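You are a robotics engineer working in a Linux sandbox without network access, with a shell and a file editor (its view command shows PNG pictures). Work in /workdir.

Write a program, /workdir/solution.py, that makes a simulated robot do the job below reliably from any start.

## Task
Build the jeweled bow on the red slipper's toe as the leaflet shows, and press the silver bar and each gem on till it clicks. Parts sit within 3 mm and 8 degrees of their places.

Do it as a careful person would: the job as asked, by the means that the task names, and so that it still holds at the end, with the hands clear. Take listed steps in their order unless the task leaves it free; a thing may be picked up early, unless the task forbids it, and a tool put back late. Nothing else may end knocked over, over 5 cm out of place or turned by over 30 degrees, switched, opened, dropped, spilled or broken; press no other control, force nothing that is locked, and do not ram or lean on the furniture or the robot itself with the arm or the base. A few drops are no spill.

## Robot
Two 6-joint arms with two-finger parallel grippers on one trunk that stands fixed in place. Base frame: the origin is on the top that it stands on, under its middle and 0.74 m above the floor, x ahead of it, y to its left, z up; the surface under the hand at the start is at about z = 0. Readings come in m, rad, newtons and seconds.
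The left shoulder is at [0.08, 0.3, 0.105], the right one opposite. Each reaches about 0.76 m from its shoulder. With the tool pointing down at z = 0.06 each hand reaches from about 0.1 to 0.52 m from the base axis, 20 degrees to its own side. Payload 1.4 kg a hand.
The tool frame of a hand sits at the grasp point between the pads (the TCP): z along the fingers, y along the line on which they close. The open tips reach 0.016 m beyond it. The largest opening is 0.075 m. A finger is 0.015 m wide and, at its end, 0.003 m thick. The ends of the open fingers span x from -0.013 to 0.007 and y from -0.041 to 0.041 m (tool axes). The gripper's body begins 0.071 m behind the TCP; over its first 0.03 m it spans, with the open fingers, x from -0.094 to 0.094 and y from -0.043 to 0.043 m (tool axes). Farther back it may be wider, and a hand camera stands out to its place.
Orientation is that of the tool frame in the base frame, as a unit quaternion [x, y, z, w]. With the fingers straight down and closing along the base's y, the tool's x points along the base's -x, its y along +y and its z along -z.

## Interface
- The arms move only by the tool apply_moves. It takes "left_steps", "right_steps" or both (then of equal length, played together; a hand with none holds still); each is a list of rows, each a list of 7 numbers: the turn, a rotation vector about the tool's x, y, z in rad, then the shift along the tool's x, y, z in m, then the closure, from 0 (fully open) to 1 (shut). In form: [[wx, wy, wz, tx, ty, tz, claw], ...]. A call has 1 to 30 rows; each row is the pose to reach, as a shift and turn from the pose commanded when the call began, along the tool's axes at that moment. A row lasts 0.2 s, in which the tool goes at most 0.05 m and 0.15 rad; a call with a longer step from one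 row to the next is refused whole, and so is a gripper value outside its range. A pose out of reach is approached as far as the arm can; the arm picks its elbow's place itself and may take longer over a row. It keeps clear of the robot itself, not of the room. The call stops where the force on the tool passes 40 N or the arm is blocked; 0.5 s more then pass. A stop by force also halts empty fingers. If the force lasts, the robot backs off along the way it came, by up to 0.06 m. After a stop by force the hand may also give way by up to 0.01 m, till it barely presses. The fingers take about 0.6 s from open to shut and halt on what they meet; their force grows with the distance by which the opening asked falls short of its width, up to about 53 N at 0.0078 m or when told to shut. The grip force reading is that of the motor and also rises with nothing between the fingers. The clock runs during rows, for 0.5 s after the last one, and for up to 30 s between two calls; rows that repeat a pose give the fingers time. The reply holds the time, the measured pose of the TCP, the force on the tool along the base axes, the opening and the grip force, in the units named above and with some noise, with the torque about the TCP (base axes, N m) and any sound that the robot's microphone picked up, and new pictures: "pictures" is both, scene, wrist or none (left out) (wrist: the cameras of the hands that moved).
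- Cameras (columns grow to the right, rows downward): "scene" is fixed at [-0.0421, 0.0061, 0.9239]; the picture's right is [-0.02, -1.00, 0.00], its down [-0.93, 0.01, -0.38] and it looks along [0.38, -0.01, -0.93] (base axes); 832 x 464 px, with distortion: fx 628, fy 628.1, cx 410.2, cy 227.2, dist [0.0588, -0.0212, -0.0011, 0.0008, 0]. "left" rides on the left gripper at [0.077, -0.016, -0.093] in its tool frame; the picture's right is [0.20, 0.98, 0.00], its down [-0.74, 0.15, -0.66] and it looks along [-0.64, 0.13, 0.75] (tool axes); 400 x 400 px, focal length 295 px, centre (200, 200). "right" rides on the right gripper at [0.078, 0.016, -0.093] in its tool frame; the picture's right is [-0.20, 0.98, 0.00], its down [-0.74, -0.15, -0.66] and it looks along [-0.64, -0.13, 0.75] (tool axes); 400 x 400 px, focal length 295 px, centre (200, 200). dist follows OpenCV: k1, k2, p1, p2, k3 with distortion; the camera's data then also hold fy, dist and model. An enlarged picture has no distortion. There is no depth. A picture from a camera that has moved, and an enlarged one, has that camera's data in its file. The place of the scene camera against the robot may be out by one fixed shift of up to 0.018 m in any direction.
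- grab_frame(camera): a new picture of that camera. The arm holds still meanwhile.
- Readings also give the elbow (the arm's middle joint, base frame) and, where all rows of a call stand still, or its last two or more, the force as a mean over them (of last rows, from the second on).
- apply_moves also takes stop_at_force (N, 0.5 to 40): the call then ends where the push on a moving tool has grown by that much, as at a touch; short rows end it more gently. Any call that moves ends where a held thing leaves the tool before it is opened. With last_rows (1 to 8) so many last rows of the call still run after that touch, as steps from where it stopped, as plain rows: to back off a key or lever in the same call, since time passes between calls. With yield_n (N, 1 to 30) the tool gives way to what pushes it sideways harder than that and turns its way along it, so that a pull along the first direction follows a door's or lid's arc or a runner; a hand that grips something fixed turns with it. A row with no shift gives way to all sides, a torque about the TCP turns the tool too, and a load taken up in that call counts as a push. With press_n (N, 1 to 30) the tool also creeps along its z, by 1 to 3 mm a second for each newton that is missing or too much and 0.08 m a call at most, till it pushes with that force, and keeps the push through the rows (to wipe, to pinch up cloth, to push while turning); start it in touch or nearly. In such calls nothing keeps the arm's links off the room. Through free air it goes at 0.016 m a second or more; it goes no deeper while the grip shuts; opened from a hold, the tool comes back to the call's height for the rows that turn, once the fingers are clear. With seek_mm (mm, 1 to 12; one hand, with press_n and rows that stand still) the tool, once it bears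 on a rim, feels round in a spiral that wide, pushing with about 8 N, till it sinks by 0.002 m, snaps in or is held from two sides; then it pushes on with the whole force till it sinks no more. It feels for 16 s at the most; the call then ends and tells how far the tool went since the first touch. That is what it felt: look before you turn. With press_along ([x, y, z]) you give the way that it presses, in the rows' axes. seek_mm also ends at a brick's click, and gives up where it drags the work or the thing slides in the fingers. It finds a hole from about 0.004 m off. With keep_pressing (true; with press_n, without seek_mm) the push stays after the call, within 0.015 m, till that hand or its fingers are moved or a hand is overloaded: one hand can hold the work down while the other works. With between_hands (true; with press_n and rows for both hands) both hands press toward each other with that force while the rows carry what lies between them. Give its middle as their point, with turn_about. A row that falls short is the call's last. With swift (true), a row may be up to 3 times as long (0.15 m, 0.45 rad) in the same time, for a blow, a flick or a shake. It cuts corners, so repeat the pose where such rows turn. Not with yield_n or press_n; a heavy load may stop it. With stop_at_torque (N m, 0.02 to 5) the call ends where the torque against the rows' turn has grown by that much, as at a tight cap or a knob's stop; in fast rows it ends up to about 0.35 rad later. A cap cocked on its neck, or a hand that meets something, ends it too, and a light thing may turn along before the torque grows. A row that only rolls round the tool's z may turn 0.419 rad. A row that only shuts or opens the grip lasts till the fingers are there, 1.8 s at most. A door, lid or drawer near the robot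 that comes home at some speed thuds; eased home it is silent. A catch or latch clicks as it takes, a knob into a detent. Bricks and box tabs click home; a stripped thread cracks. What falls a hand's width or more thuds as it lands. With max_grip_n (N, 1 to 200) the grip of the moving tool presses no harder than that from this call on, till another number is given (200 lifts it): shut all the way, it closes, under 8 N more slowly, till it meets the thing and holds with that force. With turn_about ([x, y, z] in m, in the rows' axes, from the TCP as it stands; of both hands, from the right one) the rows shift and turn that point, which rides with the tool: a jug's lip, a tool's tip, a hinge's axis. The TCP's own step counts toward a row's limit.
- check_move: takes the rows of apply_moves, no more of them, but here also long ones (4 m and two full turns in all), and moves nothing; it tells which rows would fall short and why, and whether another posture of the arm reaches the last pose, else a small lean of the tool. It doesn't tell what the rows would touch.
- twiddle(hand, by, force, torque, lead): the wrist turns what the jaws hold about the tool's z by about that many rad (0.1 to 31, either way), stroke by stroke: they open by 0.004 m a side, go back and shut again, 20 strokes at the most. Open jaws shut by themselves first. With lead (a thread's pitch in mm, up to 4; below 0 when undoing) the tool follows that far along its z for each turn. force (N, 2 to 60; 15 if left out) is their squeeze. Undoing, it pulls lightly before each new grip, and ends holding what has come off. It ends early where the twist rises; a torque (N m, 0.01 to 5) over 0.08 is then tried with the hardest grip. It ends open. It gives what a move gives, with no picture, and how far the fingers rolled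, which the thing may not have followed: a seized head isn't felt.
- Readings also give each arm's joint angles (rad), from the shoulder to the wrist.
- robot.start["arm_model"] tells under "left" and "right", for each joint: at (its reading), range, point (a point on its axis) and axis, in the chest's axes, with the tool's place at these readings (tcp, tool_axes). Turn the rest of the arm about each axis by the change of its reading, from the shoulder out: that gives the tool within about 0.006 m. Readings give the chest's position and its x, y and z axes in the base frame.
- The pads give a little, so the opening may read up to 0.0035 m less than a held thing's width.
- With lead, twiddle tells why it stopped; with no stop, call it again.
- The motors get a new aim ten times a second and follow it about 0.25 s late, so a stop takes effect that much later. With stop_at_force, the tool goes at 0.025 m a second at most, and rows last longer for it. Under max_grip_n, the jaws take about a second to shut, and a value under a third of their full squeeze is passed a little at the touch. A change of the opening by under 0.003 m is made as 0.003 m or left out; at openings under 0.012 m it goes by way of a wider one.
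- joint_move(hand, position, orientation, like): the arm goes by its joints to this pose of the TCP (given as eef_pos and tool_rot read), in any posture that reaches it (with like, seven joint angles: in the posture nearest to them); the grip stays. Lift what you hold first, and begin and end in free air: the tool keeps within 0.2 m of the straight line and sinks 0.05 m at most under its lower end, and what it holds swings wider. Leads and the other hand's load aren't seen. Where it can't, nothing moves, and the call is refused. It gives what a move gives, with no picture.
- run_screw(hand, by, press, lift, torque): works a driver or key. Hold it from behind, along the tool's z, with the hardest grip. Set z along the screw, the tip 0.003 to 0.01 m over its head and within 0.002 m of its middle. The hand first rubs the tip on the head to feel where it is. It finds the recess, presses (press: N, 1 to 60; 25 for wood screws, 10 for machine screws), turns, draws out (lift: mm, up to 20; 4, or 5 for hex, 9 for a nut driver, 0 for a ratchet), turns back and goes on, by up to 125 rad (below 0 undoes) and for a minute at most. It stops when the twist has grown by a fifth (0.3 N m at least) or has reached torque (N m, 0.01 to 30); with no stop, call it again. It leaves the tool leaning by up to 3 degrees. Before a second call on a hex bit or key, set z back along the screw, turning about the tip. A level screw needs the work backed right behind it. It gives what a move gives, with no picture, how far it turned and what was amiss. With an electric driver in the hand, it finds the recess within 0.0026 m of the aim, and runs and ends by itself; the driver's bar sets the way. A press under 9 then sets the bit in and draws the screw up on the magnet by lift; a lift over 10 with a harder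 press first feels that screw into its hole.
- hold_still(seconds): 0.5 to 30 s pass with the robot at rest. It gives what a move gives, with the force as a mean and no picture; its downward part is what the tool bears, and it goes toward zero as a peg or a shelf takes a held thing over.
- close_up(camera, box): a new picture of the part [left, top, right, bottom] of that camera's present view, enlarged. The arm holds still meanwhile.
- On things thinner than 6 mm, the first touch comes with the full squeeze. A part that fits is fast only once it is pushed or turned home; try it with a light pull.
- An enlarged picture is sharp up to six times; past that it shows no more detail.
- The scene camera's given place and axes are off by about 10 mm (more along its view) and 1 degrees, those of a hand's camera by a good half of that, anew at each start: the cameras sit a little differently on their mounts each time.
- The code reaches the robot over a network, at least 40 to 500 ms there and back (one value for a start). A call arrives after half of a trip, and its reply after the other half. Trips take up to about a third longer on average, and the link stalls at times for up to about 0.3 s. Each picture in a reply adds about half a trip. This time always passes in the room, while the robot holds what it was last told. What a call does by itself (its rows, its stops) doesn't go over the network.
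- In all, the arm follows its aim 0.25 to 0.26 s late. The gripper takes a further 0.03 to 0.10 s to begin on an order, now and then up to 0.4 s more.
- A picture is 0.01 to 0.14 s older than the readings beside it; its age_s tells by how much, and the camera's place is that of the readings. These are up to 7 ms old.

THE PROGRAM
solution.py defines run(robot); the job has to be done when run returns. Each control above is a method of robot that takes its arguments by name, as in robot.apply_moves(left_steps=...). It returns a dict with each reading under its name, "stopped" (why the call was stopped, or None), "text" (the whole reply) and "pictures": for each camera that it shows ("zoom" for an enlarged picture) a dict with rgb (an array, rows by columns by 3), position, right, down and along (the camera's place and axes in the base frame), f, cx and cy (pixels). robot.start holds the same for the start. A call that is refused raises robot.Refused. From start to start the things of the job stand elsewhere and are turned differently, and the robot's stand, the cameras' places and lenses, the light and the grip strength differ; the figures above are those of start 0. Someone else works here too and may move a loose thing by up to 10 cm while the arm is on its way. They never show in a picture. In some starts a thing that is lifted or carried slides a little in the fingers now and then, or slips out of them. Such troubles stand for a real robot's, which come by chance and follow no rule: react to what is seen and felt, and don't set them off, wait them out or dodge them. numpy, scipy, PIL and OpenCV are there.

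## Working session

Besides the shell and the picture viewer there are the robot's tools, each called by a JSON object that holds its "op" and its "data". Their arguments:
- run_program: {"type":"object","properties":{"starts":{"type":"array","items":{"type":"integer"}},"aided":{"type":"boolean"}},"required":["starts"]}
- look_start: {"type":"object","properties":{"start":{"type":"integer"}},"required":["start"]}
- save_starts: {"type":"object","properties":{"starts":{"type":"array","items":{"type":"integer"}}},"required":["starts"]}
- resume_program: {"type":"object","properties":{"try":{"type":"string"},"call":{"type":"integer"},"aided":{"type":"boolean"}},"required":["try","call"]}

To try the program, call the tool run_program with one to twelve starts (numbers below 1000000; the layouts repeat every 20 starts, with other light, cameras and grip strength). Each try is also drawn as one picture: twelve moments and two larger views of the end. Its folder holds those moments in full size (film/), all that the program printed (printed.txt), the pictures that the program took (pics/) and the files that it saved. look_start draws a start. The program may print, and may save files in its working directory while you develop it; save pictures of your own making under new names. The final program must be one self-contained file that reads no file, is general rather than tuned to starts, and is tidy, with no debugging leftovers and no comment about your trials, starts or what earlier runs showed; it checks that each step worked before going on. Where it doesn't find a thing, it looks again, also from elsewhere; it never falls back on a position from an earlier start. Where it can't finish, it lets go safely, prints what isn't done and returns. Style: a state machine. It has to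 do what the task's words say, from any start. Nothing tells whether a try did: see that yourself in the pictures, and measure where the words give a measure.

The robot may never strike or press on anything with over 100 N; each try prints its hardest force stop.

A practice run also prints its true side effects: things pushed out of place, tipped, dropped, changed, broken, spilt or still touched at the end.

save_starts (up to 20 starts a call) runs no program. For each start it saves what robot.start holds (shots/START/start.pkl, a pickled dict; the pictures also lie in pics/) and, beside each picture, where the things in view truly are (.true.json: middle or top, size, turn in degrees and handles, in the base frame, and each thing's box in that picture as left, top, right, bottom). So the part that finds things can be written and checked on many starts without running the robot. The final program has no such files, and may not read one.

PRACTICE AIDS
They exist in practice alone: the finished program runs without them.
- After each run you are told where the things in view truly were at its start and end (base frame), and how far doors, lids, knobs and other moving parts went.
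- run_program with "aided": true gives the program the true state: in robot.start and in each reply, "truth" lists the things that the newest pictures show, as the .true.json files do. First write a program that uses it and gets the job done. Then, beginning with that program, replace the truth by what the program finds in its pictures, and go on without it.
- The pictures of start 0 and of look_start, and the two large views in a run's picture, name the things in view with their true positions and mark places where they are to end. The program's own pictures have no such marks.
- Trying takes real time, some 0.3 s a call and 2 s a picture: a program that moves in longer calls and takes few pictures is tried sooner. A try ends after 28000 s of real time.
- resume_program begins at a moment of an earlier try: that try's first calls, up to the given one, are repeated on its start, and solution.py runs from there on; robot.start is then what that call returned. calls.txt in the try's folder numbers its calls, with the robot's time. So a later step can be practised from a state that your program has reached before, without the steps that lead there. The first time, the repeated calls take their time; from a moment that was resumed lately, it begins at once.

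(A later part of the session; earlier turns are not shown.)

```bash
cd /workdir && grep -n "" runs/043_start2003/trace.txt | cut -c1-165 | sed -n 36,175p
```

```text
36:CHECK step 0 #25 t 61
37:   settle #26 l to [-57.99   0.39 122.61] off [ 0.06  0.78 -0.06 -0.    0.01  0.15] F [ 0.5  2.  -0.5] w 59.8 
38:   look o009 left 0.91 213 moved [0.03 0.01 0.13 0.02 0.01 0.01] 
39:   stack o010 0.83 173 plate [-61.65  -0.54  -0.13]
40:THINK step 1 #27 t 64
41:   plan left cost 2.6 tool x [-0. -1.  0.] z [ 0.  0. -1.] open 36 seat x [-0. -1.  0.] 0.2s
42:APPROACH step 1 #27 t 64
43:   travel #28 l to [ 65.  190.   66.8] off [-3.58 -5.33  1.64 -0.09  0.57 -0.78] F [-1.9 -2.6 -1.2] w 35.7 
44:   look o011 left 1.00 189 moved [ 1.02 -0.77 -0.45 -0.02 -0.08 -0.04] 
45:   thing o012 large bow 0.90 195 moved [ 0.07  0.91 -0.07 -0.04 -0.01  0.11] at [ 65.07 190.91  23.43] tilt 0 yaw 0
46:PICK step 1 #30 t 70
47:   settle #31 l to [ 65.07 190.92  48.73] off [ 0.28 -0.41  1.65 -0.02 -0.33  0.09] F [-0.7  0.1  0.6] w 35.7 
48:   settle #32 l to [ 65.07 190.92  36.73] off [ 0.39 -0.22 -1.13 -0.01  0.15  0.09] F [ 1.   1.  -0.4] w 35.7 
49:   line #34 l to [ 65.07 190.92  66.73] off [ -1.14  -1.45 -10.23  -0.74   0.89  -0.  ] F [-0.3 -1.1 -3.1] w 25.0 
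50:BRING step 1 #34 t 80
51:   travel #35 l to [-61.65  -0.65 121.57] off [ 3.31  3.24 -0.04  0.26 -0.53 -0.17] F [1.7 2.7 1.5] w 25.0 
52:ALIGN step 1 #35 t 84
53:   settle #36 l to [-61.65  -0.65 106.57] off [-0.83  1.02 -0.77  0.32  0.09 -0.15] F [ 0.8 -1.5 -0.5] w 25.0 
54:   look o013 left 0.82 36 moved [-0.73  0.06  0.16 -0.03  0.08 -0.01] 
55:   held o014 0.81 119 moved [ 0.82 -0.03  0.7  -0.09  0.46  0.26] at [ 0.7  -0.03 16.28]
56:INSERT step 1 #37 t 87
57:   settle #38 l to [-61.71   0.04 102.28] off [-0.31 -0.39 -0.99 -0.19  0.26 -0.18] F [-1.5  1.9 -0.7] w 25.0 
58:   feel #39 [-0.98  0.93 -4.22  0.61  0.73  0.08] F [ 0.1 -1.8 -0.7]
59:LOWER step 1 #39 t 93
60:   settle #40 l to [-62.42   0.7   82.28] off [ 0.14 -0.24  1.5  -0.26 -0.29  0.05] F [ 0.7 -1.8  0.8] w 25.0 
61:RELEASE step 1 #40 t 96
62:   line #42 l to [-62.19   0.56 122.78] off [-1.49 -0.06 -1.82 -0.09  0.18 -0.  ] F [-1.6 -0.2 -2.5] w 34.0 
63:CHECK step 1 #42 t 100
64:   settle #43 l to [-63.68   0.5  123.95] off [-0.48 -0.41  0.1  -0.22  0.3  -0.  ] F [-1.3  0.5 -0.9] w 60.0 
65:   look o015 left 1.00 95 moved [ 0.03  0.41  0.2   0.11 -0.02  0.11] 
66:   stack o016 0.68 162 plate [-62.34  -0.23  -0.28]
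67:THINK step 2 #44 t 102
68:   plan left cost 2.6 tool x [-0.  1.  0.] z [ 0.  0. -1.] open 34 seat x [-0. -1.  0.] 0.3s
69:APPROACH step 2 #44 t 102
70:   travel #46 l to [  75.  -190.    66.8] off [-0.03  3.18  2.41 -0.03 -0.08  1.01] F [-0.9  0.6  0.1] w 34.0 
71:   look o017 left 1.00 249 moved [-0.32  0.71 -0.09  0.05 -0.04 -0.06] 
72:   thing o018 small bow 0.98 235 moved [-0.12 -0.48 -0.04  0.06 -0.   -0.02] at [  74.88 -190.48   22.96] tilt 0 yaw -0
73:PICK step 2 #48 t 113
74:   settle #49 l to [  74.88 -190.5    48.76] off [ 1.38 -0.1   0.29 -0.13 -0.24  0.17] F [ 1.3 -1.7  0.3] w 34.0 
75:   settle #50 l to [  74.88 -190.5    36.76] off [-0.61  0.2   0.66 -0.05 -0.01  0.09] F [-1.7  1.1 -0.1] w 34.0 
76:   line #52 l to [  74.88 -190.5    66.76] off [-0.22  0.2  -7.06  0.55  0.73  0.09] F [-0.7 -0.2 -0.9] w 23.0 
77:BRING step 2 #52 t 123
78:   travel #54 l to [-62.34  -0.54 123.56] off [ 2.88  1.23  1.01  0.12 -0.45 -0.78] F [ 2.2 -0.6  1.4] w 22.8 
79:ALIGN step 2 #54 t 133
80:   settle #55 l to [-62.34  -0.54 108.56] off [ 0.93  0.23  1.34  0.25 -0.15  0.04] F [ 0.4  0.1 -1.1] w 22.8 
81:   look o019 left 0.98 54 moved [-0.5   0.13  0.16 -0.02  0.03 -0.05] 
82:   held o020 0.48 79 moved [-0.64 -0.35 -0.88  0.32 -1.15  0.75] at [-0.93 -0.35 16.67]
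83:   held o021 0.49 83 moved [ 0.81 -0.51 -2.65  0.49 -0.72  0.6 ] at [ 0.52 -0.51 14.91]
84:INSERT step 2 #56 t 136
85:   settle #57 l to [-62.59  -0.85 102.69] off [-0.15  0.16 -0.28 -0.12  0.29 -0.23] F [0.4 0.2 0. ] w 22.8 
86:   feel #58 [-0.84  2.23 -5.33  0.53  0.77  0.03] F [2.3 0.  0.8]
87:LOWER step 2 #58 t 143
88:   settle #59 l to [-63.23   0.59  89.69] off [ 0.77 -0.16  3.2   0.04 -0.65  0.11] F [ 1.5 -1.1  3.2] w 22.8 
89:RELEASE step 2 #59 t 146
90:   line #61 l to [-62.34   0.12 124.85] off [-1.63 -0.5  -3.31 -0.21  0.34 -0.03] F [-2.1 -1.7 -2. ] w 31.8 
91:CHECK step 2 #61 t 149
92:   settle #62 l to [-63.97  -0.38 124.54] off [-2.23 -0.05 -2.38 -0.26  0.57  0.24] F [-0.3 -2.4 -1.1] w 59.8 
93:   look o022 left 0.98 93 moved [ 0.02  0.36  0.19  0.01 -0.   -0.09] 
94:   stack o023 0.52 99 plate [-62.58   0.25   1.  ]
95:   stack o024 0.47 98 plate [-62.51  -0.19   1.14]
96:   stack o025 0.50 106 plate [-62.53  -0.19   1.24]
97:  !! Trouble('the small bow does not lie in its seat')
98:RECOVER step 2 #63 t 152
99:LOCATE step 2 #63 t 152
100:   travel #64 l to [-88.74  -2.48 161.29] off [ 2.43  4.18  3.91  0.84 -0.74  0.34] F [0.9 0.8 2.7] w 49.8 
101:   look o026 left 1.00 244 moved [ 1.16  1.38  0.56  0.61 -0.42  0.21] 
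102:   hunt 1 1.03 [-57.95  15.39  53.83] z [-0.47 -0.83  0.29] 0.3s
103:   thing o027 small bow 0.85 100 moved [ 3.25 -0.19 -4.31 -8.58 -2.82  0.3 ] at [-54.74  15.34  49.81] tilt 67 yaw -20
104:   travel #68 l to [-84.92  22.36 132.49] off [ 3.28 -0.04  5.41  0.5  -0.87  0.04] F [ 1.9 -0.6  1. ] w 49.8 
105:   look o028 left 0.90 190 moved [-1.1   0.51 -0.2   0.26  0.32 -0.12] 
106:   hunt 2 1.00 [-61.9    0.1   76.11] z [ 0.1 -0.   1. ] 0.6s
107:   thing o029 small bow 0.93 230 moved [-2.13  0.34  2.25 -0.42 -4.54 -0.67] at [-64.27   0.46  78.38] tilt 1 yaw -180
108:THINK step 2 #70 t 165
109:   plan left cost 1.9 tool x [ 0.02 -1.   -0.  ] z [-0.1  0.  -1. ] open 34 rest [ -30.  -215.    15.9] tilt 0 0.4s
110:APPROACH step 2 #70 t 165
111:   travel #72 l to [-57.64   0.13 119.7 ] off [ 4.48 -0.65  3.6  -0.22 -1.04 -0.78] F [3.  0.  0.6] w 33.8 
112:   look o030 left 0.88 59 moved [ 0.57  0.26 -0.21 -0.02 -0.06 -0.07] 
113:   hunt 3 0.78 [-62.2    1.51  76.75] z [0.09 0.03 1.  ] 1.3s
114:   thing o031 small bow 0.58 116 moved [ 0.4  -1.95  2.54  0.35 -3.69  1.37] at [-61.99  -0.46  79.3 ] tilt 2 yaw -178
115:PICK step 2 #74 t 176
116:   settle #75 l to [-59.89   1.92 102.44] off [ 1.7   0.18  2.09  0.14 -0.5  -0.5 ] F [ 0.3  0.3 -0.7] w 33.8 
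117:   settle #76 l to [-60.97   1.91  90.49] off [ 0.23 -0.51  0.65 -0.08 -0.09  0.07] F [-0.6 -0.3  1.8] w 33.8 
118:   line #78 l to [-60.66   1.77 121.12] off [-2.57 -0.64 -4.95 -0.22  0.71  0.  ] F [-1.1 -0.9 -5.2] w 23.3 
119:SET_DOWN step 2 #78 t 189
120:   travel #80 l to [ -29.86 -214.92   63.35] off [ 2.03  1.17  2.17 -0.17 -0.11  0.76] F [0.  0.5 1.7] w 23.2 
121:   look o032 left 0.94 225 moved [-0.55  0.46 -0.39 -0.23  0.14  0.16] 
122:   held o033 0.85 174 moved [ 1.76 -0.11 -0.1   1.83 -2.65  0.07] at [ 1.58 -0.11 17.35]
123:   settle #82 l to [ -29.86 -214.92   35.07] off [ 2.6  -2.44  8.44 -0.74 -0.67  0.31] F [ 0.2 -0.4  5.7] w 23.2 
124:   line #84 l to [ -29.86 -214.92   63.35] off [-0.    1.6  -4.74  0.63  0.21  0.35] F [-0.7  1.1 -2.9] w 34.2 
125:LOCATE step 2 #84 t 210
126:   travel #85 l to [ -17.65 -204.44  107.98] off [-0.54 -0.08 -6.05  1.11  0.16 -0.5 ] F [-0.1  0.  -2.1] w 50.2 
127:   look o034 left 0.89 178 moved [-0.   -0.64 -0.21 -0.09  0.06  0.05] 
128:   hunt 1 1.06 [ -30.6  -214.22   12.6 ] z [ 0.03 -0.05  1.  ] 0.4s
129:   thing o035 small bow 0.85 190 moved [ 1.26  3.09  4.31 -3.03 -1.52 -0.34] at [ -29.42 -210.96   16.91] tilt 0 yaw 110
130:   thing o036 small bow 0.86 201 moved [ 0.34  0.31 -0.02  0.   -0.06  0.15] at [ -29.1  -210.66   17.88] tilt 0 yaw 110
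131:   noticed green gem [ -45.8  -243.17   20.9 ]
132:   noticed blue gem [  40.33 -294.18    6.  ]
133:THINK step 2 #87 t 212
134:   plan left cost 2.6 tool x [0.94 0.35 0.  ] z [ 0.  0. -1.] open 34 seat x [-0. -1.  0.] 0.3s
135:APPROACH step 2 #87 t 212
136:   travel #88 l to [ -29.11 -210.65   61.68] off [-0.15  0.32 -0.8   0.14  0.93  1.23] F [ 2.3 -1.9  0.8] w 34.2 
137:   look o037 left 0.92 190 moved [0.08 0.68 0.11 0.02 0.01 0.04] 
138:   thing o038 small bow 0.70 145 moved [ 0.1   0.08 -0.01 -0.    0.02 -0.12] at [ -29.   -210.58   17.87] tilt 0 yaw 110
139:PICK step 2 #90 t 216
140:   settle #91 l to [ -29.01 -210.58   43.67] off [ 0.68 -0.29 -0.41  0.13  0.21  0.27] F [-1.3  2.3 -0.9] w 34.2 
141:   settle #92 l to [ -29.01 -210.58   31.67] off [ 0.95 -1.35  1.29 -0.27 -0.2   0.14] F [ 1.3 -1.8  0.5] w 34.2 
142:   line #94 l to [ -29.01 -210.58   61.67] off [-0.6   0.48 -5.57  0.53  0.38  0.06] F [ 0.2  0.5 -1.8] w 23.0 
143:BRING step 2 #94 t 227
144:   travel #96 l to [-62.98   0.82 123.98] off [ 1.97  0.18  1.16  0.18 -0.41 -0.96] F [ 1.6 -0.8  0.6] w 23.0 
145:ALIGN step 2 #96 t 240
146:   settle #97 l to [-62.98   0.82 108.98] off [-0.84 -0.04 -0.55  0.22  0.15  0.19] F [-0.7  0.  -0.4] w 22.8 
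147:   look o039 left 0.45 25 moved [-0.27 -0.05  0.14 -0.05 -0.01 -0.06] NOT LOCATED
148:   held o040 0.34 65 moved [ 1.56 -0.14 -1.47 -0.43  3.65 -0.03] at [ 1.15 -0.14 16.51]
149:   held o041 0.36 70 moved [ 2.43 -0.32 -2.68 -1.34  5.22  0.2 ] at [ 2.02 -0.32 15.3 ]
150:INSERT step 2 #98 t 243
151:   settle #99 l to [-63.24   1.33 102.55] off [-0.99 -1.81  5.09 -0.51 -0.13 -0.33] F [-1.4  1.7  5.5] w 22.8 
152:   settle #100 l to [-63.24   1.33 102.55] off [-2.17 -1.81  3.9  -0.37 -0.15  0.08] F [-1.1 -0.1 10. ] w 22.8 
153:   feel #101 [-2.65 -1.52  4.9  -0.36  0.34  0.01] F [-0.1  0.8 19. ]
154:RETRY step 2 #101 t 253
155:   line #102 l to [-65.89  -0.19 112.55] off [ 0.44  0.12 -5.14 -0.02  0.15  0.05] F [-1.3  0.4  3.7] w 22.8 
156:ALIGN step 2 #102 t 255
157:   settle #103 l to [-63.24   1.33 107.55] off [-1.16 -1.73 -0.5  -0.52  0.35 -0.15] F [-2.1  3.   8.3] w 22.8 
158:   look o042 left 0.47 27 moved [-0. -0.  0. -0. -0. -0.] NOT LOCATED
159:   held o043 0.28 48 moved [ 0.04 -0.14 -0.06 -0.09  1.26 -0.05] at [ 1.2  -0.28 16.45]
160:   held o044 0.29 57 moved [ 1.57 -0.55  1.21  1.68  7.49  0.44] at [ 2.73 -0.69 17.73]
161:INSERT step 2 #104 t 258
162:   settle #105 l to [-63.4    1.02 102.49] off [-1.63 -1.72  3.62 -0.69 -0.07 -0.1 ] F [-2.   0.5 12.7] w 22.8 
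163:   settle #106 l to [-63.4    1.02 102.49] off [-1.5  -1.85  3.19 -0.62  0.17 -0.  ] F [-1.6  0.7 15.4] w 22.8 
164:   feel #107 [-2.16 -1.23  4.47 -0.06  0.4   0.03] F [-0.3 -1.3 24.9]
165:RETRY step 2 #107 t 267
166:   line #108 l to [-65.56  -0.22 112.49] off [ 0.63 -0.53 -6.5  -0.03  0.04  0.06] F [-2.1 -1.2  8.6] w 22.8 
167:ALIGN step 2 #108 t 269
168:   settle #109 l to [-63.4    1.02 107.49] off [-0.77 -1.33 -1.9  -0.16  0.31  0.26] F [-2.6 -1.2 13.4] w 22.8 
169:   look o045 left 0.50 29 moved [-0. -0.  0. -0. -0. -0.] NOT LOCATED
170:   held o046 0.32 54 moved [ 0.05 -0.02  0.11  0.16  0.94  0.03] at [ 1.25 -0.3  16.57]
171:   held o047 0.31 54 moved [-1.15  0.22 -0.8  -0.93 -3.46 -0.12] at [ 0.05 -0.06 15.65]
172:INSERT step 2 #110 t 272
173:   settle #111 l to [-63.38   0.79 102.61] off [-0.76 -1.43  2.89 -0.55 -0.24 -0.19] F [-3.7 -0.9 16.5] w 22.8 
174:   settle #112 l to [-63.38   0.79 102.61] off [-0.84 -1.61  3.   -0.24 -0.24 -0.35] F [-3.1 -1.  19.8] w 22.8 
175:   feel #113 [-0.82 -1.25  3.56 -0.55  0.4  -0.16] F [-5.5  2.1 24.2]
```

```bash
cd /workdir && wc -l src/*.py && cat src/j_job.py
```

```text
   118 src/a_base.py
    76 src/b_kin.py
   193 src/c_shapes.py
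   244 src/d_track.py
    97 src/e_find.py
   109 src/f_world.py
   411 src/g_arm.py
   422 src/h_see.py
   297 src/i_plan.py
   475 src/j_job.py
  2442 total

# ---------------------------------------------------------------- the job

# Where a part is tried on its pins, from where they seem to be: a honeycomb, from the middle outward.
SPOTS = sorted(grid(range(-2, 3), range(-2, 3)) @ [[0, 1.3 * MM, 0], [1.13 * MM, 0.65 * MM, 0]],
               key=lambda d: np.hypot(1.2 * d[0], d[1]))[:15]
ATTEMPTS = 3
SETBACKS = 10


class Job:
    """The state machine. Each state is a method that returns the next state."""

    def __init__(self, robot):
        self.robot, self.world = robot, World()
        left, right = self.arms = [Arm(robot, side, self.world) for side in ("left", "right")]
        left.other, right.other = right, left
        self.scene = View(robot.start["pictures"]["scene"])
        self.step = self.setbacks = self.attempt = self.spot = 0
        self.thing = self.plan = self.origin = self.board = None
        self.lookouts, self.blanks = None, []
        self.faults = Trouble, robot.Refused, ValueError

    def run(self):
        state = self.survey
        while state:
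            try:
                state = state()
            except self.faults as trouble:
                print(f"Setback: {trouble}")
                self.setbacks += 1
                state = self.recover if self.setbacks <= SETBACKS else self.finish
        for kind, _, _ in STEPS[self.step:]:
            print(f"Not done: the {kind.name} is not fitted")

    # ----- looking about

    def overview(self, T, xs, ys):
        """A picture of the scene camera that shows this part of the level frame T of the camera's."""
        uv = np.clip(self.scene.project(carry(T, grid(xs, ys, [0]))), 0, self.scene.size)
        box = [int(v) for v in (*uv.min(0), *uv.max(0))]
        view = View(self.robot.close_up(camera="scene", box=box)["pictures"]["zoom"])
        view.set_white(self.scene.white)
        return view

    def notice(self, view, T, hand=(), searching=False):
        """Takes note of the loose things in a picture that are lost or only roughly known."""
        for kind in dict.fromkeys(kind for kind, _, _ in STEPS):
            vague = [t for t in self.world.things
                     if t.kind is kind and not t.seated and (t.T is None or kind.gem and not t.sure)]
            for P in spot(view, T, self.world, kind, vague, searching, hand) if vague else []:
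                X = carry(P, kind.shape.middle)
                near = [t for t in vague if t.T is not None and np.linalg.norm(t.middle() - X) < 0.025]
                lost = [t for t in vague if t.T is None and not self.blank(X)]
                for thing in (near + lost)[:1]:
                    thing.guess(P)
                    vague.remove(thing)

    def blank(self, X):
        """How often the point X was looked at in vain."""
        return sum(np.linalg.norm((X - place)[:2]) < 0.012 for place in self.blanks)

    def use(self, arm):
        """Gets the other arm out of the way, and this one ready."""
        arm.other.park()
        if not arm.ready:
            self.orient(arm)

    def orient(self, arm):
        """Has an arm find its bearings by two looks at the board that agree."""
        arm.find_fingers()
        world, side, seen, last = self.world, np.sign(arm.foot()[1]), 0, None
        for x, y in [(-0.06, 0.1), (-0.04, -0.1), (-0.06, 0.2), (0.04, 0.22), (-0.1, 0.26), (0.04, 0.1)]:
            if not seen:
                arm.unlearn()
            X = np.array([x, y * side, 0.015])
            found = vantage(arm, X, 0.26, last) if seen < 2 else None
            if found:
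                seen = seen + 1 if arm.look(arm.travel(found[1], 0.05, pictures="wrist")).located else 0
                last = unit(X - arm.camera()[:3, 3])
        if not seen:
            raise Trouble(f"the {arm.side} camera does not show the board")
        if not arm.other.ready:
            world.base, world.doubt = world.base @ frame(None, arm.errors[3:6]), 0.01
            arm.errors[3:6] = 0
        arm.ready = True

    def watch(self, X, distance, unlike=None, thing=None):
        """Brings the handier camera to the point X. Returns its arm and its picture, if any gets near enough."""
        found = {arm: vantage(arm, X, distance, unlike, thing) for arm in self.arms}
        cost = {arm: v[0] + 6 * np.linalg.norm(X - arm.foot()) + 2 * (not arm.ready) for arm, v in found.items() if v}
        if not cost:
            return None, None
        arm = min(cost, key=cost.get)
        self.use(arm)
        pose = (vantage(arm, X, distance, unlike, thing) or found[arm])[1]
        return arm, arm.look(arm.travel(pose, 0.05, pictures="wrist"), [thing])

    def size_up(self, arm, view):
        """Measures the thing whose turn it is; tells whether it is in view."""
        found = (see_gem if self.thing.kind.gem else see_part)(arm, view, self.thing)
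        self.thing.sure = found
        if found:
            self.notice(view, inv(arm.camera()), arm.hand())
        return found

    def find_grip(self, arm, near):
        """Measures how the held thing sits, allowing more if it seems to have slid. Glare may hide much
        of its outline, so less is asked once it has been taken anew."""
        fit = see_held(arm, near, (0.7, 2, 0.7), (1.0, 0.3, 0.7))
        if fit.share < 0.75:
            slid = see_held(arm, near, (1.5, 8, 1.5), (3, 0.4, 3))
            fit = slid if slid.share > fit.share + 0.15 else fit
        if fit.share < 0.35 - 0.1 * self.setbacks:
            raise Trouble(f"the {arm.held.kind.name} is not in the hand as it should be")
        if arm.held.kind.turns > 4:
            self.plan.turn = self.plan.turn @ flat(0, 0, 0, yaw_of(inv(arm.grip) @ fit.T))
        arm.grip = fit.T

    def find_stack(self, arm, near):
        """Measures where the slipper stands; tells whether enough of it is in view."""
        top = crown(self.world)
        bows = [t for t in self.world.things if t.seated and t.kind in (LARGE_BOW, SMALL_BOW) and t not in top]
        for things, turn, shift, merit in ((top, 0.8, 1.5, 0.6), (top + bows, 0.8, 1.5, 0.5), (top + bows, 3, 5, 0.5)):
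            fit = see_stack(arm, near, things, turn, shift)
            if fit.merit > merit:
                self.world.move_stack(fit.T)
                return True
        return False

    def stack_picture(self, arm, view):
        X = grid([-0.03, 0.015], [-0.05, 0.05], [0, 0.025]) * (1 if crown(self.world) else 0.5)
        return arm.close_up(view, carry(inv(arm.camera()) @ self.world.plate, X), 1.1)

    def goal(self, above):
        """The hand's pose that puts the held thing so far above its seat."""
        return lifted(self.world.seat(self.step) @ self.plan.turn @ inv(self.plan.arm.grip), above)

    def offset(self):
        """Where the held thing is, from its seat."""
        return (self.plan.arm.pose() @ self.plan.arm.grip - self.world.seat(self.step))[:3, 3]

    def way(self):
        """The direction to press in: down, and inward near the bar's ends so that the slipper stays upright."""
        return unit(self.world.plate[:3, :3] @ [0, -STEPS[self.step][1] / 250, -1])

    # ----- states

    def survey(self):
        """Draws the arms back and finds the board, the leaflet and the gems."""
        world, view = self.world, self.overview(inv(self.scene.pose), [0.05, 0.4, 0.75], [-0.65, 0, 0.65])
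        fit = find_board(view, [(BOARD, np.eye(4))] + world.stack() + world.loose())
        for arm in self.arms:
            arm.go(arm.sweep([arm.aimed(), arm.rest]))
            arm.white = self.scene.white = view.white
        if fit.share < 0.55:
            raise Trouble("the board is not in view")
        self.board, board = fit.T, view.pose @ fit.T
        world.base, world.doubt = inv(flat(*board[:2, 3], 0, yaw_of(board))), np.linalg.norm(fit.T[:3, 3]) * DEG
        world.leaflet = find_leaflet(view, fit.T, world.fixed() + world.stack() + world.loose()).T
        self.notice(self.overview(self.board, [-0.2, 0.2], [-0.36, 0.36]), self.board)
        return self.inspect

    def inspect(self):
        """Measures where the slipper stands."""
        last = None
        for _ in range(3):
            arm, view = self.watch(self.world.plate[:3, 3], 0.17, last)
            if not arm:
                break
            if self.find_stack(arm, self.stack_picture(arm, view)):
                return self.choose
            last = unit(self.world.plate[:3, 3] - arm.camera()[:3, 3])
        raise Trouble("the slipper is not in view")

    def choose(self):
        """Picks the thing for the leaflet's next step."""
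        if self.step == len(STEPS):
            return self.review
        kind = STEPS[self.step][0]
        known = [t for t in self.world.things if t.kind is kind and not t.seated and t.T is not None]
        if not known:
            return self.search
        self.thing = self.thing if self.thing in known else known[0]
        return self.think if self.thing.sure or not (kind.gem or self.setbacks) else self.locate

    def search(self):
        """Takes one more picture in search of a lost part: first from above, then by the hands' cameras."""
        if self.lookouts is None:
            spots = grid([-0.17, -0.06, 0.06], np.arange(-0.36, 0.37, 0.12), [0.012])
            last = np.zeros(3) if self.origin is None else self.origin[:3, 3]
            self.lookouts = list(spots[np.argsort(-np.linalg.norm(spots - last, axis=1))])
            for arm in self.arms:
                arm.park()
            self.notice(self.overview(self.board, [-0.26, 0.2], [-0.44, 0.44]), self.board, searching=True)
        elif self.lookouts:
            arm, view = self.watch(self.lookouts.pop(), 0.24)
            if arm:
                self.notice(view, inv(arm.camera()), arm.hand(), searching=True)
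        else:
            self.lookouts, self.blanks, self.setbacks = None, [], self.setbacks + 3
            raise Trouble(f"the {STEPS[self.step][0].name} is nowhere to be seen")
        return self.choose

    def locate(self):
        """Measures the part from near by; if it does not plainly lie level, from more than one side."""
        thing, last, found = self.thing, None, False
        self.origin, distance, thing.sights = thing.T, 0.17 if thing.kind.gem else 0.2, []
        self.blanks.append(thing.middle())
        for _ in range(3 if self.blank(thing.middle()) < 3 else 0):
            arm, view = self.watch(thing.middle(), distance, last, thing)
            if not arm:
                break
            before, second, last = thing.T, last is not None, unit(thing.middle() - arm.camera()[:3, 3])
            inside = self.world.in_slipper(thing)
            if not self.size_up(arm, view):
                thing.T = before
            found |= thing.sure
            if self.world.in_slipper(thing) and not inside:
                last = None
            elif thing.sure and (inside or thing.plain and (second or thing.level)) or second and not found:
                break
        if not found:
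            thing.guess(None)
            return self.choose
        self.lookouts, self.blanks, thing.sure = None, [], True
        return self.think

    def think(self):
        """Chooses the arm and the grasp."""
        self.plan = plan_move(self.world, self.arms, self.thing, self.world.seat(self.step))
        self.use(self.plan.arm)
        return self.approach

    def approach(self):
        """Goes over the part and makes sure that it still lies as planned."""
        thing, arm, grasp, before = self.thing, self.plan.arm, self.plan.grasp, self.thing.T
        thing.tried.append((arm.side, before @ grasp.T))
        view = arm.look(arm.travel(backed(before @ grasp.T, HOVER), grasp.opening, pictures="wrist"), [thing])
        if not (thing.sure and (hidden(arm, thing) > 0.55 or self.world.in_slipper(thing)) or self.size_up(arm, view)):
            thing.T = before
            raise Trouble(f"the {thing.kind.name} is not where it was")
        thing.T = min((thing.T @ turn for turn in thing.kind.symmetries), key=lambda T: apart(before, T)[1])
        moved, turned = apart(before @ grasp.T, thing.T @ grasp.T)
        if (moved > 0.005 or turned > 17 * DEG or self.plan.rest is None and not thing.level
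                or not arm.allowed(lifted(thing.T @ grasp.T, -0.001))):
            self.setbacks += 0.5
            return self.think if self.setbacks <= SETBACKS else self.finish
        return self.pick

    def pick(self):
        """Takes the part, and checks by the opening that it is held."""
        thing, arm, grasp = self.thing, self.plan.arm, self.plan.grasp
        goal, deeper = thing.T @ grasp.T, 0.0
        for leeway in np.array([1.2, 1.6, 2.2, 4]) * MM + (not thing.kind.gem) * 0.0008:
            aim = shunning(arm, goal, grasp.opening, thing, leeway + 0.0008)
            arm.settle(backed(aim, 0.012))
            if arm.pose()[2, 3] < goal[2, 3] + 0.021:
                arm.settle(lifted(aim, -deeper), touching=True)
                if np.abs(arm.pose() - aim)[:3, 3].max() < leeway:
                    break
                deeper = np.clip(deeper + 0.7 * (arm.pose() - goal)[2, 3], 0, 0.004)
        else:
            raise Trouble(f"the fingers do not get round the {thing.kind.name}")
        arm.set_fingers(0)
        if abs(arm.width + 0.0013 - grasp.width) > 0.0025:
            raise Trouble(f"the hand did not get the {thing.kind.name}")
        slip = unstep(inv(arm.pose()) @ goal) * [0, 1, 0, 1, 0, 1]
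        arm.held, arm.grip, self.origin, self.attempt = thing, step(slip) @ inv(grasp.T), thing.T, 0
        thing.guess(None)
        if self.plan.rest is None:
            arm.line(lifted(goal, HOVER))
            return self.bring
        arm.withdraw()
        return self.set_down

    def set_down(self):
        """Puts the held part down, to take it anew."""
        thing, arm, rest = self.thing, self.plan.arm, self.plan.rest
        view = arm.look(arm.travel(lifted(rest @ inv(arm.grip), HOVER), pictures="wrist"))
        fit = see_held(arm, framed(arm, view, thing), (1, 4, 1), (1.5, 0.3, 1.5))
        goal, arm.grip = rest @ inv(arm.grip), fit.T if fit.share > 0.5 else arm.grip
        lowest = lambda T: carry(T, thing.shape.points)[:, 2].min()
        arm.settle(lifted(goal, lowest(rest) - lowest(goal @ arm.grip) - 0.001), touching=True)
        arm.set_fingers(self.plan.grasp.opening)
        thing.guess(arm.pose() @ arm.grip)
        arm.held = None
        arm.line(backed(goal, HOVER))
        self.setbacks += 0.5
        return self.locate if self.setbacks <= SETBACKS else self.finish

    def bring(self):
        """Carries the part to above its seat."""
        self.plan.arm.travel(self.goal(self.thing.kind.depth + 0.022))
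        return self.align

    def align(self):
        """Measures part and seat in one view."""
        thing, arm, kind = self.thing, self.plan.arm, self.thing.kind
        view = arm.look(arm.settle(self.goal(kind.depth + 0.007), pictures="wrist"))
        near = framed(arm, view, thing)
        self.find_grip(arm, near)
        if kind.clicks:
            self.find_stack(arm, self.stack_picture(arm, view) if kind.gem else near)
        self.spot = 0
        return self.insert

    def insert(self):
        """Feels for the socket, or at one spot after another for the pins, with a light touch."""
        arm, kind = self.plan.arm, self.thing.kind
        if self.spot == (2 if kind.gem else len(SPOTS)):
            return self.retry
        aside, arm.sound = SPOTS[0 if kind.gem else self.spot], None
        self.spot += 1
        for _ in range(2):
            arm.settle(shifted(self.goal(kind.depth + 0.002), aside))
            if np.linalg.norm((self.offset() - aside)[:2]) < 0.001:
                break
        if kind.gem:
            arm.settle(self.goal(kind.depth - 0.002), touching=True)
        if self.offset()[2] > kind.depth - 0.001:
            arm.feel(shifted(self.goal(kind.depth), aside), arm.grip[:3, 3])
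        sunk = kind.depth - self.offset()[2]
        if sunk < -0.003:
            return self.retry
        return self.press if kind.clicks else self.lower if sunk > 0.0015 else self.insert

    def lower(self):
        """Slides the part down the pins, if it has found them."""
        aside = self.offset() * [0.6, 0.6, 0]
        self.plan.arm.settle(shifted(self.goal(-0.001), aside), touching=True)
        if self.offset()[2] > 0.004:
            return self.insert
        self.world.move_stack(shifted(self.world.plate, aside))
        return self.release

    def press(self):
        """Presses the held part home, listening for the click."""
        arm, kind = self.plan.arm, self.thing.kind
        arm.press(arm.grip[:3, 3], self.way(), kind.pushes)
        if arm.clicked():
            return self.release
        return self.examine if kind.gem or arm.sound else self.insert

    def examine(self):
        """Looks whether a part that has not stayed clicked is in its seat, so that it may be let go and
        tamped. A gem runs into its mirror image there, so its grip is not measured anew."""
        arm = self.plan.arm
        view = arm.look()
        if not self.thing.kind.gem:
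            self.find_grip(arm, framed(arm, view, self.thing))
        self.find_stack(arm, self.stack_picture(arm, view))
        upright = tilt_of(arm.pose() @ arm.grip) < 7 * DEG
        if upright and np.linalg.norm(self.offset()[:2]) < 0.0018 and self.offset()[2] < 0.003:
            return self.release
        return self.insert

    def retry(self):
        """Lifts the part off its seat, to align it anew."""
        arm, kind = self.plan.arm, self.thing.kind
        arm.line(lifted(arm.pose(), kind.depth + 0.012 - self.offset()[2]), pace=0.004)
        self.attempt += 1
        if self.attempt == ATTEMPTS:
            raise Trouble(f"the {kind.name} does not go into its seat")
        return self.align

    def release(self):
        """Lets go of the part in its seat."""
        thing, arm = self.thing, self.plan.arm
        arm.set_fingers(self.plan.grasp.width + 0.008)
        thing.T, arm.held = self.world.seat(self.step) @ self.plan.turn, None
        arm.line(lifted(arm.pose(), thing.kind.depth + 0.022))
        return self.advance if arm.clicked() else self.check

    def check(self):
        """Looks whether a part that was let go without a click lies in its seat."""
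        thing, arm, seat = self.thing, self.plan.arm, self.thing.T
        view = arm.look(arm.settle(lifted(arm.pose(), 0.003), opening=0.06, pictures="wrist"))
        near = self.stack_picture(arm, view)
        if thing.kind.clicks:
            thing.T = lifted(seat, 0.001)
            self.find_stack(arm, near)
            fit = see_thing(arm, near, thing, 2, (1, 1, 0.5))
            if fit.merit > 0.25 and np.linalg.norm((fit.T - self.world.seat(self.step))[:2, 3]) < 0.002:
                return self.tamp
        else:
            thing.seated = True
            thing.seated = self.find_stack(arm, near)
            if thing.seated:
                return self.advance
        thing.guess(lifted(seat, thing.kind.depth / 2))
        raise Trouble(f"the {thing.kind.name} does not lie in its seat")

    def tamp(self):
        """Presses a part that lies in its seat from above, with the shut fingertips."""
        thing, arm = self.thing, self.plan.arm
        goal, tip = tamping(arm, thing, self.world.seat(self.step))
        arm.look(arm.travel(lifted(goal, 0.02), 0, pictures="wrist"))
        arm.settle(lifted(goal, 0.006))
        arm.settle(lifted(goal, -0.001), pace=0.002, touching=True)
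        arm.press(tip, self.way(), BAR.pushes)
        arm.line(lifted(goal, 0.025))
        if not arm.clicked():
            raise Trouble(f"the {thing.kind.name} does not click")
        return self.advance

    def advance(self):
        """Counts the step as done."""
        self.thing.T, self.thing.seated = self.world.seat(self.step) @ self.plan.turn, True
        self.step, self.setbacks, self.thing = self.step + 1, 0, None
        return self.choose

    def review(self):
        """Looks whether each gem still sits in the finished bow."""
        unseen, X, last = [t for t in self.world.things if t.kind.gem], self.world.plate[:3, 3] + UP * 0.025, None
        for _ in range(3):
            arm, view = self.watch(X, 0.21, last) if unseen else (None, None)
            if arm:
                near, last = self.stack_picture(arm, view), unit(X - arm.camera()[:3, 3])
                unseen = [gem for gem in unseen if not in_place(arm, near, gem)]
        for gem in unseen:
            print(f"Not done: a {gem.kind.name} does not show in its seat")
        return self.finish

    def recover(self):
        """Gets the hands clear after a setback, and has the part put down or looked for anew."""
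        if self.board is None:
            return self.survey
        thing, world = self.thing, self.world
        for arm in self.arms:
            if arm.held:
                arm.set_fingers(0)
            if arm.held and arm.width < self.plan.grasp.width / 2:
                T = arm.pose() @ arm.grip
                thing.guess(flat(*T[:2, 3], world.floor(T[:3, 3], T[2, 3] + 0.01, world.scene())[0], yaw_of(T)))
                arm.held = None
                if self.plan.rest is None and np.linalg.norm(self.offset()[:2]) < 0.004:
                    thing.T, arm.sound = world.seat(self.step) @ self.plan.turn, None
                    arm.line(lifted(arm.pose(), thing.kind.depth + 0.022 - self.offset()[2]))
                    return self.check
            elif not arm.held and arm.width > 0.004 > arm.opening:
                arm.set_fingers(min(arm.width + 0.01, OPENING))
            arm.get_clear()
            if arm.held:
                back = Plan(0, arm, self.plan.grasp, rest=self.origin)
                self.plan = plan_shift(world, thing, {arm: [(0, back.grasp)]}, [arm]) or back
                return self.set_down
        if thing:
            thing.sure = False
        return self.choose

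    def finish(self):
        """Puts down anything still held and draws the hands back."""
        for arm in self.arms:
            for action in (self.let_go, Arm.get_clear, Arm.park):
                try:
                    action(arm)
                except self.faults as trouble:
                    print(f"Setback: {trouble}")

    def let_go(self, arm):
        """Puts a held part back where it was taken, or else on what is under it."""
        if arm.held:
            try:
                self.plan.rest = self.origin
                self.set_down()
            finally:
                if arm.held:
                    arm.play(list(arm.straight(lifted(arm.pose(), -arm.clearance([arm.q])[0]), 0.003, 1)))
                    arm.set_fingers(arm.width + 0.01)
                    arm.held = None


def run(robot):
    Job(robot).run()
```

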